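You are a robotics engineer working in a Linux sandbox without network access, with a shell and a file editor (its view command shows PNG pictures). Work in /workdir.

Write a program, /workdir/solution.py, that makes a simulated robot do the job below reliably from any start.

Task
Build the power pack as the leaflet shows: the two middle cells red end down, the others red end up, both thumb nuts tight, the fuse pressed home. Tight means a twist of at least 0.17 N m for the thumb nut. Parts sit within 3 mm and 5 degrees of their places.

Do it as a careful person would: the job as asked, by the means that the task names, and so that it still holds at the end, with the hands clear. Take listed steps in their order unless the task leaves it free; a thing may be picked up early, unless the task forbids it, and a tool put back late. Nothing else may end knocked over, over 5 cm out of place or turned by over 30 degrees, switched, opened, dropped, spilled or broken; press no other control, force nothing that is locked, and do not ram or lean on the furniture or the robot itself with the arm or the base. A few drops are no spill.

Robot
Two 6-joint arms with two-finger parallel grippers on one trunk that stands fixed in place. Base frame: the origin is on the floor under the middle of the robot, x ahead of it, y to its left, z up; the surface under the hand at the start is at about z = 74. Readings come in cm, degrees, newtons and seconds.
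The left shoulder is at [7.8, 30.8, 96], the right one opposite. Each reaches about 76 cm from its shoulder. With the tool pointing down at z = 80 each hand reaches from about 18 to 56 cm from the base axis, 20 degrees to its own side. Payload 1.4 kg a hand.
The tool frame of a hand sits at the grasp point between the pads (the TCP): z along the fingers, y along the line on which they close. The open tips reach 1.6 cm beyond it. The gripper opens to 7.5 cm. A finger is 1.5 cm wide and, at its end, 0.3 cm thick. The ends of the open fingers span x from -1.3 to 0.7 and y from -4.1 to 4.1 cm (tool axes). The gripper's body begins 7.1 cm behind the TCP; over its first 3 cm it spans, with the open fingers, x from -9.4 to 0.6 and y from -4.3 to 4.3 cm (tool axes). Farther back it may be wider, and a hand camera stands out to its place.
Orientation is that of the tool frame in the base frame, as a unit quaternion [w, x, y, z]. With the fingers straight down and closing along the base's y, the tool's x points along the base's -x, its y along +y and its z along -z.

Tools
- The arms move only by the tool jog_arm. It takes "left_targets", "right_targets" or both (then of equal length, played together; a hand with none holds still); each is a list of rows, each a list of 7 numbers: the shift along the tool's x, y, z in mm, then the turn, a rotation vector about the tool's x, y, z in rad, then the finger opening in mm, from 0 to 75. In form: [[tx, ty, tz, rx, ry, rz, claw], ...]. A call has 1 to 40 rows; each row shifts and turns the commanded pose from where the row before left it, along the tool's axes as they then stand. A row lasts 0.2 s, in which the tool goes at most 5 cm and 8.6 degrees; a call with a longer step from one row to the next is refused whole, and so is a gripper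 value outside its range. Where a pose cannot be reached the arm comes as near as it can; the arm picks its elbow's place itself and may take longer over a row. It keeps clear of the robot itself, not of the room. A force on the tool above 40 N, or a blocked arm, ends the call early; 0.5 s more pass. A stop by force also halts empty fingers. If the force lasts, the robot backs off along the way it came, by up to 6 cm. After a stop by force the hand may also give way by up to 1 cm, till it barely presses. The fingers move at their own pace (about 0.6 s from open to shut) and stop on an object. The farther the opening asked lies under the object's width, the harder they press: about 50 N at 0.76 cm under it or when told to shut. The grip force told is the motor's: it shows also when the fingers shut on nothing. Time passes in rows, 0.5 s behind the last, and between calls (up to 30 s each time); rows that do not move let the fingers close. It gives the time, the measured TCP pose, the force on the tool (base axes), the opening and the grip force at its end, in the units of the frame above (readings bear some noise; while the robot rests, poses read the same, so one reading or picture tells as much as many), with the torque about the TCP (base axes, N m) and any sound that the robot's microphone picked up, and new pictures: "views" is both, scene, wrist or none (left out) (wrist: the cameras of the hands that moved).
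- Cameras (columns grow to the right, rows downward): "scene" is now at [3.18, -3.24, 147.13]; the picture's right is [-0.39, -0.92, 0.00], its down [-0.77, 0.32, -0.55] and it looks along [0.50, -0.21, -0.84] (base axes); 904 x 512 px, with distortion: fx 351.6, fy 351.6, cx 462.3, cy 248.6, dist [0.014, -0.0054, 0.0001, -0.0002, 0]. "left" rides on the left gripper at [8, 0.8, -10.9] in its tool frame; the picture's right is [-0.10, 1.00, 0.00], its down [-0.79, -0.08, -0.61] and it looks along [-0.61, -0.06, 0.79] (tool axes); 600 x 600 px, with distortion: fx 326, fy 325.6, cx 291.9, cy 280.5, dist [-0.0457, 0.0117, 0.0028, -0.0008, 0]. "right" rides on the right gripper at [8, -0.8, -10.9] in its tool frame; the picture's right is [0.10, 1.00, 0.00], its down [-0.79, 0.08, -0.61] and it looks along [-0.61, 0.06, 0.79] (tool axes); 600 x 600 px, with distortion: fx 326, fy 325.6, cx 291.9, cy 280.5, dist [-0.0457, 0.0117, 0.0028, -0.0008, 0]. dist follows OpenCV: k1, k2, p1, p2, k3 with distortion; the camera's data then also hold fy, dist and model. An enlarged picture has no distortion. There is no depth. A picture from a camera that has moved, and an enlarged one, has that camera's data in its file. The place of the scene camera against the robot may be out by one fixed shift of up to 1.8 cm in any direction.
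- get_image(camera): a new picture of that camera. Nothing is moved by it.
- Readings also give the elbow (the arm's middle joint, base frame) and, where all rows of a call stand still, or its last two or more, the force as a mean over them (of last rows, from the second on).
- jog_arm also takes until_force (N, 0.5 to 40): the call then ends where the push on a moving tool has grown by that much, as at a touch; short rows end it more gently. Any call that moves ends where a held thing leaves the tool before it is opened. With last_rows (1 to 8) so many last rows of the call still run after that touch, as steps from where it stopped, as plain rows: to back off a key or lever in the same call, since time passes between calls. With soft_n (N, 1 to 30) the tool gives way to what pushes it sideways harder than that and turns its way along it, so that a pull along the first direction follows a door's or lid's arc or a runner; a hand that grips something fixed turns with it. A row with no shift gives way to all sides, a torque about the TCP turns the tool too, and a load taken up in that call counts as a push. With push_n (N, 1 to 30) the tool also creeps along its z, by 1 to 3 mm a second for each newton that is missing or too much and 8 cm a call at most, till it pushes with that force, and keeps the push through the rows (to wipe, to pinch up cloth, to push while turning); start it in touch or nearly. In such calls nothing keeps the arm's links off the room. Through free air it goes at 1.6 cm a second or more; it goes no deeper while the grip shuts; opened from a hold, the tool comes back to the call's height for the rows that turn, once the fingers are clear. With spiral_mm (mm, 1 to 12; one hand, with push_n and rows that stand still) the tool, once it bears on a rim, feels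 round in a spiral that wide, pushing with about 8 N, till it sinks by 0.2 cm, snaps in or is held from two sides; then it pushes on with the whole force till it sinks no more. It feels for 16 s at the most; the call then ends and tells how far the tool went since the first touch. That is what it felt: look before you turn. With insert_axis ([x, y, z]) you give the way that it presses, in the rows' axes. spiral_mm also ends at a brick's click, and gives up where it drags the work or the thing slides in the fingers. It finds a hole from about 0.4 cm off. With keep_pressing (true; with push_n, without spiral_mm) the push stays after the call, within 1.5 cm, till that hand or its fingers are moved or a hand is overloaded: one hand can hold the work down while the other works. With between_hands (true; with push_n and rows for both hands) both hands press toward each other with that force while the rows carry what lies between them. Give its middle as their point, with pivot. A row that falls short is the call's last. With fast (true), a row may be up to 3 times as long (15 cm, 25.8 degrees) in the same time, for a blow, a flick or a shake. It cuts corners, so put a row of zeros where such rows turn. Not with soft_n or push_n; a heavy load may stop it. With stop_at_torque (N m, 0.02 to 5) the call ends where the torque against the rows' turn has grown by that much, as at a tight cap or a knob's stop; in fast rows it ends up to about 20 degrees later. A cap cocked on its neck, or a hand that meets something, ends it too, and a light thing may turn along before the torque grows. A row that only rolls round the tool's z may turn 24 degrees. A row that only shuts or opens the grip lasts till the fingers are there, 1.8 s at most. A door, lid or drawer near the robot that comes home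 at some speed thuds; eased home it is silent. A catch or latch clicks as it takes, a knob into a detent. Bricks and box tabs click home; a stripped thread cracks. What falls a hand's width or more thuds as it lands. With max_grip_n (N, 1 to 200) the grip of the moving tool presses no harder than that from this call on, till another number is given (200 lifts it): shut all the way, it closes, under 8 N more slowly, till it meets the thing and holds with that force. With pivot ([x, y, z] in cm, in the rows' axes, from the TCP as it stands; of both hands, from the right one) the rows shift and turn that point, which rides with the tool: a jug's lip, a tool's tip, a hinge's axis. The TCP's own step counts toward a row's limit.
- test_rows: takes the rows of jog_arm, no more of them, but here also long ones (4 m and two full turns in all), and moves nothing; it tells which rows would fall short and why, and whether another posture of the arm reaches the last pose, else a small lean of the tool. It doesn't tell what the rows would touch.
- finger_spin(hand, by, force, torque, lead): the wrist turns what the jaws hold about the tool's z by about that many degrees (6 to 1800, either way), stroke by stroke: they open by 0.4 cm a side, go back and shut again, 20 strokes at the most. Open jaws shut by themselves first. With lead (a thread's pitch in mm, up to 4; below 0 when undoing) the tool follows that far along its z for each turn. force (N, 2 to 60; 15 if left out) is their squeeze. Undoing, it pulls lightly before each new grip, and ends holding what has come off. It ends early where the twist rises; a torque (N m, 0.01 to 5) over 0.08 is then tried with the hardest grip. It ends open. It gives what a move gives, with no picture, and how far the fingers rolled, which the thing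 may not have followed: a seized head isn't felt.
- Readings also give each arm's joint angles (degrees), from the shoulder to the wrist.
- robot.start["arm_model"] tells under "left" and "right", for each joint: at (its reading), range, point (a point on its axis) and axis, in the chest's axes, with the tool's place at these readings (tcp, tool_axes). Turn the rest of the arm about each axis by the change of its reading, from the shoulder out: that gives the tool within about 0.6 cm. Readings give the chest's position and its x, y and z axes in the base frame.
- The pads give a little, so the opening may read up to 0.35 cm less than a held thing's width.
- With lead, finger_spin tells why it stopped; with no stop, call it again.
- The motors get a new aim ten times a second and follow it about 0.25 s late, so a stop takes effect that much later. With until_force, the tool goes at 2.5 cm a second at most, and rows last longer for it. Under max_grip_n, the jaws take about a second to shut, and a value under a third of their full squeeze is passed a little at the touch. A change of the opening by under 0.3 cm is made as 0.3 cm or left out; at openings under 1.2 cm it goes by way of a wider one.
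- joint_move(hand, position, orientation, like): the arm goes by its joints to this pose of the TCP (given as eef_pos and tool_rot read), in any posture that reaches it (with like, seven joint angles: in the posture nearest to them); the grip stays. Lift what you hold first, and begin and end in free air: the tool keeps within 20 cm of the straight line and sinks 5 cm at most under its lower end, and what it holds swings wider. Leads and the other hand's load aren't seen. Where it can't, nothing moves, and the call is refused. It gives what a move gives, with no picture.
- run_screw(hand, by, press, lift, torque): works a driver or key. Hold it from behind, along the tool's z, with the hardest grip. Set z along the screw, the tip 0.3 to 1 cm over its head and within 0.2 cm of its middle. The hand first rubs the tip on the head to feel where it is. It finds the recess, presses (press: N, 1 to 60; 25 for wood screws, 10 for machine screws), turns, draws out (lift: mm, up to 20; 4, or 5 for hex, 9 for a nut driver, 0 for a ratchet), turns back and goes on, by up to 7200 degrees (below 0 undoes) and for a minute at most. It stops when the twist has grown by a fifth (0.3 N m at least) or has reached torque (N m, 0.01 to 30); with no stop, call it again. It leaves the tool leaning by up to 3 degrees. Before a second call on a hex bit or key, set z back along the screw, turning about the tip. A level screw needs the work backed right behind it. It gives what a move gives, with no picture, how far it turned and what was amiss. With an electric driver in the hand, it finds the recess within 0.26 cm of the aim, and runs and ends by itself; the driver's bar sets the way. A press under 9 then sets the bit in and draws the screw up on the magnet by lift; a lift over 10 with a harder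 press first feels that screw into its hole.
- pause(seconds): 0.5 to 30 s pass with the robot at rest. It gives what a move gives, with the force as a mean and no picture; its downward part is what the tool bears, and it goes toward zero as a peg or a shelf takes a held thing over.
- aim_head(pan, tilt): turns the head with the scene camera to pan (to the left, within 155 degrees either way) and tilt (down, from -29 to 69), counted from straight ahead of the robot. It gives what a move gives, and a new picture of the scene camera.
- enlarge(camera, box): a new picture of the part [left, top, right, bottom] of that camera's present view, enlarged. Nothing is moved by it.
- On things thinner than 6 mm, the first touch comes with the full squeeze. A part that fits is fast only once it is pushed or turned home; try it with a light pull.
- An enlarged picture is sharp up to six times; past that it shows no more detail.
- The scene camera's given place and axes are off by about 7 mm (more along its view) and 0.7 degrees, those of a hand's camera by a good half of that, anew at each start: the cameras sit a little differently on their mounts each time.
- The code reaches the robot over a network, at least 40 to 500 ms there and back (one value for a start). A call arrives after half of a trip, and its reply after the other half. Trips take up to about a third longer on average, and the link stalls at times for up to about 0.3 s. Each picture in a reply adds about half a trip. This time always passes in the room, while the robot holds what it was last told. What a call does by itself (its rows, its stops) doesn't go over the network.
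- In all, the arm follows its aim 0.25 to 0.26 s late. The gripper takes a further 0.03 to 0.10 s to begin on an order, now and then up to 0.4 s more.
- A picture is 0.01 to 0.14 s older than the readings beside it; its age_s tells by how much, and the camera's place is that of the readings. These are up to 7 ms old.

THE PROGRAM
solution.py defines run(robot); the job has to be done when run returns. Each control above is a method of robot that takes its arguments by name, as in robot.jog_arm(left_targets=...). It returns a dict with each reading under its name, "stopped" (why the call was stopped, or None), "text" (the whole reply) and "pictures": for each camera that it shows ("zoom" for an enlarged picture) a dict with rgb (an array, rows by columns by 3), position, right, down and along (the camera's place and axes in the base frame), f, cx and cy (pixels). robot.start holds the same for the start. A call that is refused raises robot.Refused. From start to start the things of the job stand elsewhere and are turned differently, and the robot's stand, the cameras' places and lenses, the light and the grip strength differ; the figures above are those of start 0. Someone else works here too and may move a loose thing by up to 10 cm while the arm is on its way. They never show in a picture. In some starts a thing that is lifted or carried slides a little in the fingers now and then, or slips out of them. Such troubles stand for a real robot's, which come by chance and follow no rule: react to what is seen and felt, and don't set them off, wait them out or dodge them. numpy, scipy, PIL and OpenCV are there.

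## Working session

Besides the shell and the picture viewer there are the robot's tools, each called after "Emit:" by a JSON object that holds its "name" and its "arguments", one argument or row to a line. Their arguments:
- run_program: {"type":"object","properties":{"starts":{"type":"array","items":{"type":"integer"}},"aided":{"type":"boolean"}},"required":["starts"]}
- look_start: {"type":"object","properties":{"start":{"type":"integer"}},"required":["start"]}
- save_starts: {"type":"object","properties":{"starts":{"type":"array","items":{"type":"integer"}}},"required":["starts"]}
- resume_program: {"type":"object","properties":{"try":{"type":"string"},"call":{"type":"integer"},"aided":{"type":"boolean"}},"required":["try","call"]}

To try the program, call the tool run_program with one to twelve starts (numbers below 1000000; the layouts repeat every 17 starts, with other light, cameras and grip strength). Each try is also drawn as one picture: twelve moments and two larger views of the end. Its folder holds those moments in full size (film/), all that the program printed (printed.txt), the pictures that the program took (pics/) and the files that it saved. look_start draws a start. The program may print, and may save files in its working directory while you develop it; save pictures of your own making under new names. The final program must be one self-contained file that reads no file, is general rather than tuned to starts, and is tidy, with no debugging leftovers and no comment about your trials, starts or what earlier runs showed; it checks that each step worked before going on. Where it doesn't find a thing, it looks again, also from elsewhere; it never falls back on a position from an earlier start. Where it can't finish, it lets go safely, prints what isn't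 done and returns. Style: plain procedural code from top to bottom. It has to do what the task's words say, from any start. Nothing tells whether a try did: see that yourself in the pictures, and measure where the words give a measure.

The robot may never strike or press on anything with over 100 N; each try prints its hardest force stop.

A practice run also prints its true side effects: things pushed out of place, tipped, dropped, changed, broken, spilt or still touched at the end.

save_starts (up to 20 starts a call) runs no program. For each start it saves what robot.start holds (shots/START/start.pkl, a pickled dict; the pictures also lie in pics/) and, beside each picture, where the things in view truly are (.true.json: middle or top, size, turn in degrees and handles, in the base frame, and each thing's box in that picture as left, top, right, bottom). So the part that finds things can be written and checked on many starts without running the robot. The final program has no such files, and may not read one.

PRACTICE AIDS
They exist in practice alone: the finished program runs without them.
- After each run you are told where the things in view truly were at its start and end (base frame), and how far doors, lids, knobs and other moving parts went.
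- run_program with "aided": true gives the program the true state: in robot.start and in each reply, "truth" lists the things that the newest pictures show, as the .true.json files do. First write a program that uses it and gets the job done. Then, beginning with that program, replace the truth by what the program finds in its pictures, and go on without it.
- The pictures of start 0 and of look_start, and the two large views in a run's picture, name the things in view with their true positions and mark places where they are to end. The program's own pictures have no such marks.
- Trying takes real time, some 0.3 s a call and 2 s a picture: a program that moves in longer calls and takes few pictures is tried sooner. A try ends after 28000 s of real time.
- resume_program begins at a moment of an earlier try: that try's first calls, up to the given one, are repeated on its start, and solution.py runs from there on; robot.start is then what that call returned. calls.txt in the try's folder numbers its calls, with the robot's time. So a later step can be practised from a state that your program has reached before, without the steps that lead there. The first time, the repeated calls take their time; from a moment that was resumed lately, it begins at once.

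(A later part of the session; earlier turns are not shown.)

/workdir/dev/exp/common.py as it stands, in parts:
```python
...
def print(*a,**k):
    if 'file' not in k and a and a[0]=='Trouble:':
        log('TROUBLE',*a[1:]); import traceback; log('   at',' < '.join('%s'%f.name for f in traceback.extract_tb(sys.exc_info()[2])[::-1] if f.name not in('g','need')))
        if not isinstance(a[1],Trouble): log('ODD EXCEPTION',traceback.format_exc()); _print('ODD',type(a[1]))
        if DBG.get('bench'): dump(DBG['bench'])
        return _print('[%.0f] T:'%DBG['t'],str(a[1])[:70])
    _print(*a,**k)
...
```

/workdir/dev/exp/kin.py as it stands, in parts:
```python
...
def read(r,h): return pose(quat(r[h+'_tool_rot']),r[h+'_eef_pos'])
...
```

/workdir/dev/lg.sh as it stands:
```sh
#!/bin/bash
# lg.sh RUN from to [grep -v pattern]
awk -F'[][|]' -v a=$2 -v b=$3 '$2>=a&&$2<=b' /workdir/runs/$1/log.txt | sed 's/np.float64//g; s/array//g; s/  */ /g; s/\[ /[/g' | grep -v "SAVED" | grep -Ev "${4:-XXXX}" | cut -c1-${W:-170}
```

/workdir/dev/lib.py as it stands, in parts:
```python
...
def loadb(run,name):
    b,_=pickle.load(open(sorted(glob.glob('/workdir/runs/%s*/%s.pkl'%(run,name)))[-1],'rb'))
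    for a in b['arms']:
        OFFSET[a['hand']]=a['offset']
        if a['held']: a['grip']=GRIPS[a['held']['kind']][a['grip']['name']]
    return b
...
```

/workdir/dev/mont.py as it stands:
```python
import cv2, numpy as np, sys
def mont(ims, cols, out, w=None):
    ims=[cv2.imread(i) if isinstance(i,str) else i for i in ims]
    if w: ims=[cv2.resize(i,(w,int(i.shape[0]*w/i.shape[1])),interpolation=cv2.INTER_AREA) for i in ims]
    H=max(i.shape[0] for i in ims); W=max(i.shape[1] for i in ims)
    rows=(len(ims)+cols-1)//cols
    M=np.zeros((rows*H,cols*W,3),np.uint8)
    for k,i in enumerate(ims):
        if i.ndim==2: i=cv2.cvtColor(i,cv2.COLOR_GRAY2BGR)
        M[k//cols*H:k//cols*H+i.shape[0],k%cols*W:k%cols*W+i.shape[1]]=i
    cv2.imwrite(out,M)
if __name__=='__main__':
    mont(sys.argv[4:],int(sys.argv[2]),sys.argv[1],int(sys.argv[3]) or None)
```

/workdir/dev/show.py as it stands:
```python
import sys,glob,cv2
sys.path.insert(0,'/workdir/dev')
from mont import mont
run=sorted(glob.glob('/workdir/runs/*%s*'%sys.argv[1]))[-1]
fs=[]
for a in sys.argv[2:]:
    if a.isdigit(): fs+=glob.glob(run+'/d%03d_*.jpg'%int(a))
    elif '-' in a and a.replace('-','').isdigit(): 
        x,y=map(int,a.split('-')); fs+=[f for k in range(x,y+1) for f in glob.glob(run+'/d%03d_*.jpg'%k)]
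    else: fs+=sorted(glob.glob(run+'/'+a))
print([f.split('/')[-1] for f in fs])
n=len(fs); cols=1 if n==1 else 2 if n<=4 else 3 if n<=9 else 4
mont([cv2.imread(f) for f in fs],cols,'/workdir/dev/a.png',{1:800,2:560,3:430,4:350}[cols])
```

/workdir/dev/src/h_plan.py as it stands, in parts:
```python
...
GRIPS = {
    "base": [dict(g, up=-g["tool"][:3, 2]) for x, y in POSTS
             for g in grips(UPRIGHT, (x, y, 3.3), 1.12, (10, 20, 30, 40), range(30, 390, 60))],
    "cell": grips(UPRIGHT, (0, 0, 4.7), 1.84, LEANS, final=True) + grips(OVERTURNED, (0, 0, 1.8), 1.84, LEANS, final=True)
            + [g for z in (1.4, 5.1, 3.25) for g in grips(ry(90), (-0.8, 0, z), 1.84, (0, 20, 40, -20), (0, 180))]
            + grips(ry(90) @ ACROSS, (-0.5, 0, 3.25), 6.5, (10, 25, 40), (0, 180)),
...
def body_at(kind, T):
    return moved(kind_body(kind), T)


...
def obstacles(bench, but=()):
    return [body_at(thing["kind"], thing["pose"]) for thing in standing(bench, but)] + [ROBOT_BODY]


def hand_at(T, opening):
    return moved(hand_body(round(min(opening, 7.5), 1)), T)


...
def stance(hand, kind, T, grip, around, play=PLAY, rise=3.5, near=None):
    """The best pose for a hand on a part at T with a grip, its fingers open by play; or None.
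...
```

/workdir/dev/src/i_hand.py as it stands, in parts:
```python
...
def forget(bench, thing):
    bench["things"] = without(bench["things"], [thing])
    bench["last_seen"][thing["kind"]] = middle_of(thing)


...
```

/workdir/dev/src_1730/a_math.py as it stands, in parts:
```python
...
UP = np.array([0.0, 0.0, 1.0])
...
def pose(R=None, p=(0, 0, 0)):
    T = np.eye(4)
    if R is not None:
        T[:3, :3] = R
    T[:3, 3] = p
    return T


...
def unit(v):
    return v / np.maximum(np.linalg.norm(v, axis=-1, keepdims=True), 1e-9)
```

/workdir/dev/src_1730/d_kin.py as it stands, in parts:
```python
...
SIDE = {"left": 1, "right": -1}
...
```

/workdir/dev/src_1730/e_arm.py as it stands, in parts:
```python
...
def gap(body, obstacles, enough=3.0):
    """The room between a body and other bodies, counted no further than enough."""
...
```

```bash
cd /workdir/dev; W=170 ./lg.sh 059_start3000 0 300 "trim|renew|locate (board|rest|wide|narrow|frame|fuse|nut)" | head -90; python3 show.py 059_start3000 1-16
```

```text
[115|0] > clear_hands
[122|291] > survey
[127|292] locate cell True [0.95] moved [0.03 0.07 -0.04] turn [0.16 -0.27 0.44] at [60.69 13.88 74.15]
[127|292] locate cell True [0.95] moved [0.01 -0. -0.01] turn [-0.02 -0.02 0.19] at [60.25 6.01 74.18]
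[127|292] locate cell True [0.91] moved [-0.01 -0. -0.01] turn [-0.09 0.29 -5.62] at [50.79 15.5 74.17]
[127|292] locate cell True [0.9] moved [-0.02 -0.02 -0.02] turn [-0.24 0.34 4.04] at [45.36 15.59 74.16]
[127|292] locate holder True [0.99] moved [-0.04 -0.02 0.07] turn [0.09 0.11 -0.04] at [47.86 15.5 74.16]
[127|292] found [] missing ['cell']
[131|299] SEEK cell near [37.3 0.7 76. ] score 0.90 [36.6 0.2 77.3] up [-0.59 -0.81 -0.01] cpu 2 TRUE []
[134|312] SEEK cell near [36.6 0.2 77.3] score 0.85 [36.5 -0.3 77.2] up [-0.6 -0.8 -0. ] cpu 3 TRUE []
[134|312] SIZE cell [36.6 0.2 77.3] to [36.55 -0.11 77.6 ] up [-0.6 -0.8 -0. ] TRUE []
[134|312] == seat_part middle cell 2
[134|312] > pick_up cell left
[136|321] locate cell True [0.84, 0.85] moved [-0.41 0.08 -0.02] turn [7.04 6.03 -2.29] at [38.11 2.56 77.6 ]
[136|321] > drag cell
[138|328] locate cell True [0.61, 0.78, 0.18] moved [0.41 -0.14 -0.25] turn [-7.32 -5.91 0.51] at [38.52 2.42 77.34]
[145|343] pack score [0.05, 0.74, 0.74, 0.26, 0.74] change [2.33 3.83 0.01 0.12 0.35 -6.58]
[146|343] locate cell True [0.8, 0.2, 0.24, 0.63] moved [-1.22 0.8 0.05] turn [0. -2.89 -1.68] at [42.1 0.33 77.4 ]
[146|343] > pick_up cell left
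[148|350] locate cell True [0.83, 0.83, 0.58] moved [-0.35 0.15 0.3 ] turn [6.67 3.03 -4.28] at [41.75 0.48 77.7 ]
[148|350] > drag cell
[150|357] locate cell True [0.81, 0.53, 0.45] moved [0.32 -0.18 -0.3 ] turn [-7.75 -3.25 -0.44] at [42.07 0.31 77.4 ]
[157|371] pack score [0.76] change [0.24 -0.06 -0.07 -0.3 -0.43 -0.23]
[158|371] locate cell True [0.79, 0.78, 0.66, 0.28] moved [5.05 -0.46 0.29] turn [5.18 2.52 -3.76] at [41.55 0.49 77.69]
[158|371] > drag cell
[160|379] locate cell True [0.81, 0.8] moved [0.19 -0. -0.43] turn [-2.74 -1.61 -0.14] at [41.74 0.49 77.26]
[167|395] pack score [0.91] change [-0.2 0.01 -0.05 0.15 1.17 0.58]
[168|395] locate cell False [0.04, 0.0, 0.08, 0.02] moved [0. 0. 0.] turn [0. 0. 0.] at [49.49 3.74 77.26]
[168|395] TROUBLE the cell is not where it was
[168|395] at find_again < drag < take < fetch < place_part < seat_part < persist
[168|395] > clear_hands
[174|407] > survey
[179|408] locate cell True [0.95] moved [0.05 0.07 -0.05] turn [0.09 -0.31 0.05] at [60.7 13.88 74.14]
[179|408] locate cell True [0.95] moved [0.02 0. -0.01] turn [0. 0. 0.06] at [60.26 6.01 74.18]
[179|408] locate cell True [0.91] moved [-0.03 0.02 -0.01] turn [0.11 0.37 -5.84] at [50.78 15.52 74.17]
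[179|408] locate cell True [0.9] moved [-0.02 -0.02 -0.02] turn [-0.21 0.34 4.16] at [45.36 15.59 74.16]
[179|408] locate holder True [0.99] moved [-0.04 -0.02 0.07] turn [0.09 0.11 -0.04] at [47.86 15.5 74.16]
[179|408] found [] missing ['cell']
[183|416] SEEK cell near [59.6 -4.8 76. ] score 0.77 [62.4 -6.2 74.7] up [-0.11 -0.99 0.02] cpu 2 TRUE []
[186|427] SEEK cell near [62.4 -6.2 74.7] score 0.92 [62.4 -6. 74.5] up [-0.1 -1. -0.02] cpu 2 TRUE []
[186|427] SIZE cell [62.4 -6.2 74.7] to [62.21 -6.23 74.73] up [-0.1 -1. -0.02] TRUE []
[186|427] > pick_up cell right
[189|439] locate cell True [0.82, 0.82] moved [-0.46 -0.2 0.33] turn [1.16 5.5 -2.22] at [62.05 -3.2 75.12]
[193|447] grasp right cell lean 40 miss [-0.18 0.09 0.08 -0.03 -0.21 0.17] w 6.44 q [26. 61. 71. 7. 16. 20.]
[195|449] hold cell score [0.43, 0.91] change [-0.07 0.01 0.05 0.73 -1.16 0.14] vs grip [-0.26 0.01 0.13 0.73 -1.37 0.14] w 6.44
[195|449] > hand_over right None
[198|455] hold cell score [0.9, 0.9] change [0. -0. 0. -0. 0. -0.] vs grip [-0.26 0.01 0.13 0.73 -1.37 0.14] w 6.44
[203|467] grasp left cell lean 0 miss [0.09 -0.03 -0.01 -0.16 0.22 0.03] w 1.84 q [-23. 36. 97. 54. 40. -90.]
[209|485] hold cell score [0.47, 0.84] change [-0.14 -0.01 0.18 -0.4 4.3 0. ] vs grip [-0.05 -0.01 0.16 -0.4 4.52 0. ] w 1.69
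[209|485] pack score [0.85] change [0.01 -0. 0.17 -0.47 -0.78 -0.49]
[212|490] hold cell score [0.83, 0.84] change [0. -0. 0. -0. -0. -0.] vs grip [-0.05 -0.01 0.16 -0.4 4.52 0. ] w 1.69
[212|490] pack score [0.88] change [0.01 0.02 -0.01 0.15 -0.08 -0.01]
[213|492] ENTER middle cell 2 [0. 0.] True [0.02 -0.03 0.74 -0.14 0.12 -0.04] [-1.6, 0.6, -2.2]
[214|494] SINK True [0.05 -0.01 -0.09 -0.15 0.12 -0.04] [-2.1, 3.1, -0.5]
[217|498] pack score [0.88] change [-0.03 -0.06 -0.01 -0.11 -0.07 0.07]
[217|498] SEAT cell [-0.03 -0.03 -0.02] tilt 0.7 [0.88, 1.0]
[217|498] > clear_hands
['d001_127.jpg', 'd002_131.jpg', 'd003_134.jpg', 'd004_136.jpg', 'd005_138.jpg', 'd006_145.jpg', 'd007_146.jpg', 'd008_148.jpg', 'd009_150.jpg', 'd010_157.jpg', 'd011_158.jpg', 'd012_160.jpg', 'd013_167.jpg', 'd014_168.jpg', 'd015_179.jpg', 'd016_183.jpg']
```

View /workdir/dev/a.png

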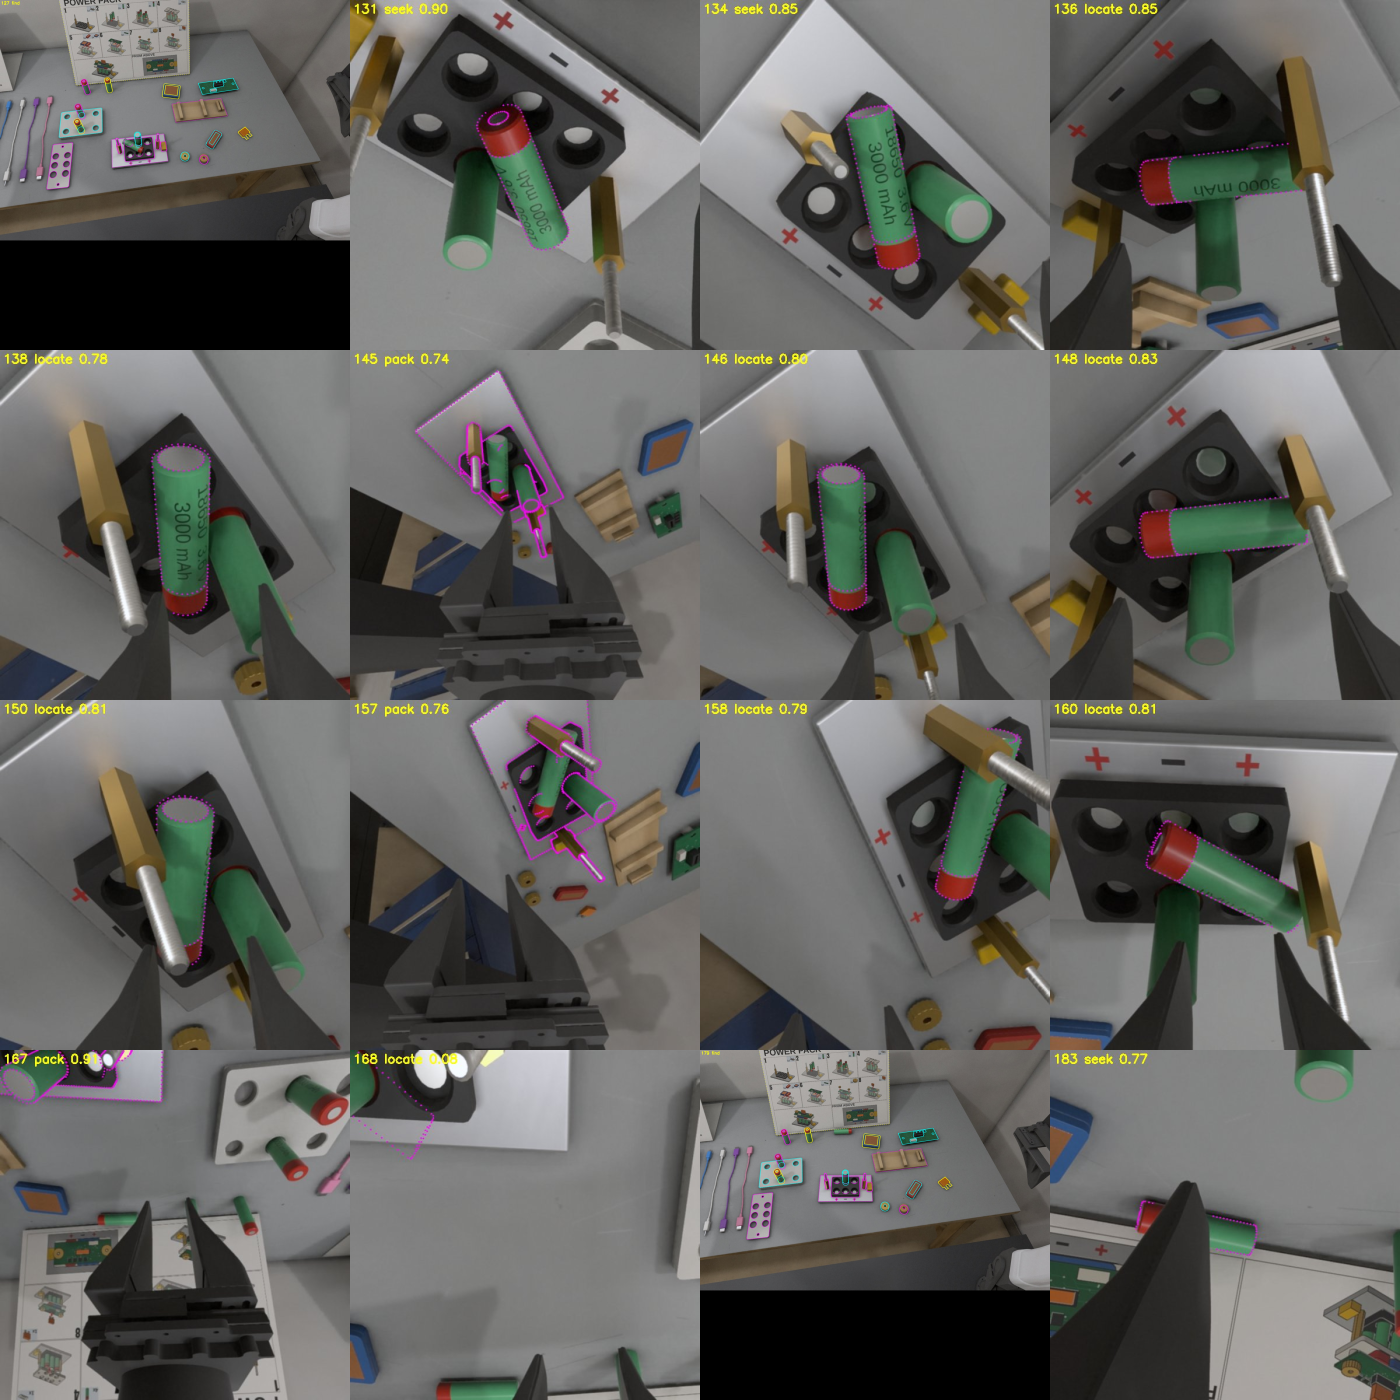

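```bash
cd /workdir/dev; cat > t_lie.py <<'E'
exec(open('lib.py').read())
b=loadb('058_start3000','t115')
for a in b['arms']:
    if a['held']: forget(b,a['held']); a['held']=None
print(b['base']['pose'][:3,3])
for p,up in (((38.52,2.42,77.52),(-.6,-.8,0)),((38.11,2.56,77.6),(-.6,-.8,0)),((38.5,2.5,77.52),(-.66,-.75,0))):
    z=unit(np.array(up)); x=UP; T=pose(np.c_[x,np.cross(z,x),z],p); around=obstacles(b)
    print('gap of the cell',gap(body_at('cell',T),around))
    for play in (1.4,1.0,0.7,0.5):
        o=[]
        for h in SIDE:
            for g in GRIPS['cell']:
                s=stance(h,'cell',T,g,around,play)
                if s: o.append((round(s['cost'],1),h[0],g['name'],g['lean'],round(gap(hand_at(s['tool'],g['width']+play),around),2)))
        print(play,sorted(o)[:6])
E
python3 t_lie.py | sed 's/np.float64//g'
```

```text
[35.88 -1.7  73.99]
gap of the cell -0.003079835980202006
1.4 [(0.9, 'l', 43, 10, 0.35), (0.9, 'r', 43, 10, 0.35), (1.0, 'r', 40, 10, 0.32), (1.6, 'l', 44, 25, 0.35), (1.6, 'r', 44, 25, 0.35), (1.7, 'r', 41, 25, 0.32)]
1.0 [(0.9, 'l', 43, 10, 0.35), (0.9, 'r', 43, 10, 0.35), (1.0, 'r', 40, 10, 0.32), (1.6, 'l', 44, 25, 0.35), (1.6, 'r', 44, 25, 0.35), (1.7, 'r', 41, 25, 0.32)]
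0.7 [(1.5, 'l', 43, 10, 0.2), (1.5, 'r', 40, 10, 0.2), (1.5, 'r', 43, 10, 0.2), (2.1, 'l', 44, 25, 0.2), (2.1, 'r', 44, 25, 0.2), (2.2, 'r', 41, 25, 0.2)]
0.5 [(1.4, 'l', 43, 10, 0.2), (1.4, 'r', 43, 10, 0.21), (1.5, 'r', 40, 10, 0.24), (2.0, 'r', 44, 25, 0.21), (2.1, 'r', 41, 25, 0.24), (2.4, 'l', 44, 25, 0.17)]
gap of the cell 0.07462415341672113
1.4 [(2.4, 'l', 44, 25, 0.17), (2.4, 'r', 44, 25, 0.17), (2.6, 'l', 43, 10, 0.18), (2.6, 'r', 43, 10, 0.18), (2.7, 'r', 40, 10, 0.19), (3.6, 'l', 45, 40, 0.19)]
1.0 [(2.4, 'l', 44, 25, 0.17), (2.4, 'r', 44, 25, 0.17), (3.6, 'l', 45, 40, 0.19), (3.6, 'r', 45, 40, 0.19)]
0.7 []
0.5 []
gap of the cell -0.0032676708131447185
1.4 [(0.9, 'l', 43, 10, 0.39), (0.9, 'r', 40, 10, 0.39), (0.9, 'r', 43, 10, 0.39), (1.3, 'l', 44, 25, 0.52), (1.3, 'r', 44, 25, 0.52), (1.4, 'r', 41, 25, 0.46)]
1.0 [(0.9, 'l', 43, 10, 0.39), (0.9, 'r', 40, 10, 0.39), (0.9, 'r', 43, 10, 0.39), (1.3, 'l', 44, 25, 0.52), (1.3, 'r', 44, 25, 0.52), (1.4, 'r', 41, 25, 0.46)]
0.7 [(0.8, 'l', 43, 10, 0.39), (0.9, 'r', 43, 10, 0.39), (1.0, 'r', 40, 10, 0.32), (1.5, 'l', 44, 25, 0.39), (1.5, 'r', 41, 25, 0.39), (1.5, 'r', 44, 25, 0.39)]
0.5 [(1.0, 'l', 43, 10, 0.3), (1.0, 'r', 43, 10, 0.3), (1.1, 'r', 40, 10, 0.29), (1.6, 'l', 44, 25, 0.34), (1.6, 'r', 44, 25, 0.34), (1.7, 'r', 41, 25, 0.33)]
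```

```bash
cd /workdir/dev; ls; wc -l src/*.py; cat build.sh; cat rs.sh; cat st.sh
```

```text
a.png
an1.pkl
an1.py
an10.py
an10b.py
an11.py
an12.pkl
an12.py
an13.py
an14.py
an15.py
an16.py
an17.py
an18.py
an19.py
an2.pkl
an2.py
an20.py
an21.py
an22.py
an23.py
an24.py
an25.py
an26.py
an27.py
an28.pkl
an28.py
an29.py
an3.py
an30.pkl
an30.py
an31.py
an32.py
an33.py
an34.py
an35.py
an36.py
an37.py
an38.py
an39.py
an4.py
an5.py
an6.py
an7.py
an8.py
an9.py
b.png
benches.pkl
build.sh
c.png
dims.py
dr.sh
dry.py
dry_drop.py
e1.py
e2.py
e3.py
ed.py
exp
layouts.py
lg.sh
lib.py
meas.py
mk_benches.py
mont.py
rs.sh
show.py
slides.py
src
src_0900
src_1045
src_1215
src_1445
src_1620
src_1730
st.sh
t1.py
t_bias.py
t_bring.py
t_flip.py
t_holes.py
t_lie.py
t_odd.py
t_ring.py
t_seek.py
t_seek2.py
t_seek3.py
t_seek4.py
t_side.py
t_sk.py
t_slide.py
t_tr.py
    66 src/a_math.py
   274 src/b_vision.py
    85 src/c_models.py
    70 src/d_kin.py
   227 src/e_arm.py
   143 src/f_calib.py
   409 src/g_scene.py
   344 src/h_plan.py
   253 src/i_hand.py
   240 src/j_build.py
   115 src/k_nut.py
   136 src/l_base.py
   178 src/m_run.py
  2540 total
#!/bin/bash
cd /workdir/dev
cat src/*.py ${1:+exp/common.py exp/$1.py} > /workdir/solution.py
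python3 -m py_compile /workdir/solution.py && wc -l /workdir/solution.py
#!/bin/bash
# rs.sh RUN checkpoint [RUN checkpoint ...] : builds for resume ; rs.sh alone: builds for a whole run
cd /workdir/dev; L=""
while [ -n "$1" ]; do L="$L'/workdir/runs/$1/$2.pkl',"; echo -n "$1 "; grep "SAVED $2 " ../runs/$1/log.txt; shift; shift; done
sed -i "1s#.*#FROM=[$L]#" exp/full.py
./build.sh full
#!/bin/bash
# st.sh RUNPREFIX : a short summary for each try
for d in /workdir/runs/$1*; do l=$d/log.txt; echo "$(basename $d): enters $(grep -c ENTER $l) trims $(grep -c ' trim' $l) renew $(grep -c renew_aim $l) drag $(grep -c '> drag' $l) tamp $(grep -c '> tamp' $l) putdown $(grep -c '> put_down' $l) fails: $(grep 'ENTER' $l | grep False | grep -v fuse | awk '{print $3 $4}' | uniq -c | tr -s ' \n' ' ') fuse $(grep -c 'ENTER fuse' $l) snd $(grep SOUND $l | awk '{print $3}' | tr '\n' ' ')"; grep "TROUBLE\|STOP" $l | cut -c1-120; done
```

```bash
cd /workdir/dev; diff -r src_1730 src
```

```text
diff -r src_1730/h_plan.py src/h_plan.py
268c268,269
<         if on_map(free, body["points"] + shift).min() > 0.6 and all(
---
>         untried = all(unit(shift) @ way < 0.6 for way in part.get("drawn", []))
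>         if untried and on_map(free, body["points"] + shift).min() > 0.6 and all(
diff -r src_1730/i_hand.py src/i_hand.py
127a128,134
> def strays(bench):
>     """The loose parts that lie on the base or lean over it."""
>     back, size = inv(bench["base"]["pose"]), BASE[0]["corners"].max(0)[:2] - 0.3
>     return [part for part in standing(bench, pack(bench))
>             if part.get("askew") and (abs(body_at(part["kind"], back @ part["pose"])["points"][:, :2]) < size).all(1).any()]
> 
> 
213,214c220,221
<     """Draws a part out into the open, with the shut fingertips on top of it."""
<     arm, before = bench["arms"][hand == "left"], middle_of(part)
---
>     """Draws a part out into the open, with the shut fingertips on top of it. One that lies on the base may take that along."""
>     arm, before, on_base = bench["arms"][hand == "left"], middle_of(part), not without([part], strays(bench))
223c230
<     lift(arm, 2.5)
---
>     lift(arm, 7.5 if on_base else 2.5)
225a233,235
>     if on_base:
>         part.setdefault("drawn", []).append(unit(shift))
>         see_pack(bench, close_look(bench, arm, [bench["base"]], np.linalg.norm(shift)), np.linalg.norm(shift))
diff -r src_1730/j_build.py src/j_build.py
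34,40d33
< def strays(bench):
<     """The loose parts that lie on the base or lean over it."""
<     back, size = inv(bench["base"]["pose"]), BASE[0]["corners"].max(0)[:2] - 0.3
<     return [part for part in standing(bench, pack(bench))
<             if part.get("askew") and (abs(body_at(part["kind"], back @ part["pose"])["points"][:, :2]) < size).all(1).any()]
< 
< 
83a77,81
> def off_seat(bench, arm, seat):
>     """How far the held part is from its seat, along the base's axes."""
>     return (inv(bench["base"]["pose"]) @ tool(arm) @ arm["hold"] - seat)[:3, 3]
> 
> 
85c83
<     return (inv(bench["base"]["pose"]) @ tool(arm) @ arm["hold"])[2, 3] - seat[2, 3]
---
>     return off_seat(bench, arm, seat)[2]
188c186
<     arm["snap_heard"] = False
---
>     arm["snap_heard"], lead = False, np.zeros(2)
190c188
<         entered = enter(bench, arm, step, seat, shift)
---
>         entered = enter(bench, arm, step, seat, shift + lead)
192a191,192
>         if not step["span"]:
>             lead = np.clip(lead + 0.6 * (shift - off_seat(bench, arm, seat)[:2]), -0.5, 0.5)
diff -r src_1730/l_base.py src/l_base.py
32c32
<     tolls = np.array([t.get("toll", TOLLS.get(t["kind"], 99)) for t in things] + [6, 99])
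---
>     tolls = np.array([t.get("toll", TOLLS.get(t["kind"], 99)) for t in things] + [10, 99])
47c47
<         hit |= gaps(T) < np.where(tolls < 6, 2.0, 0)
---
>         hit |= gaps(T) < np.where(tolls < 10, 2.0, 0)
```

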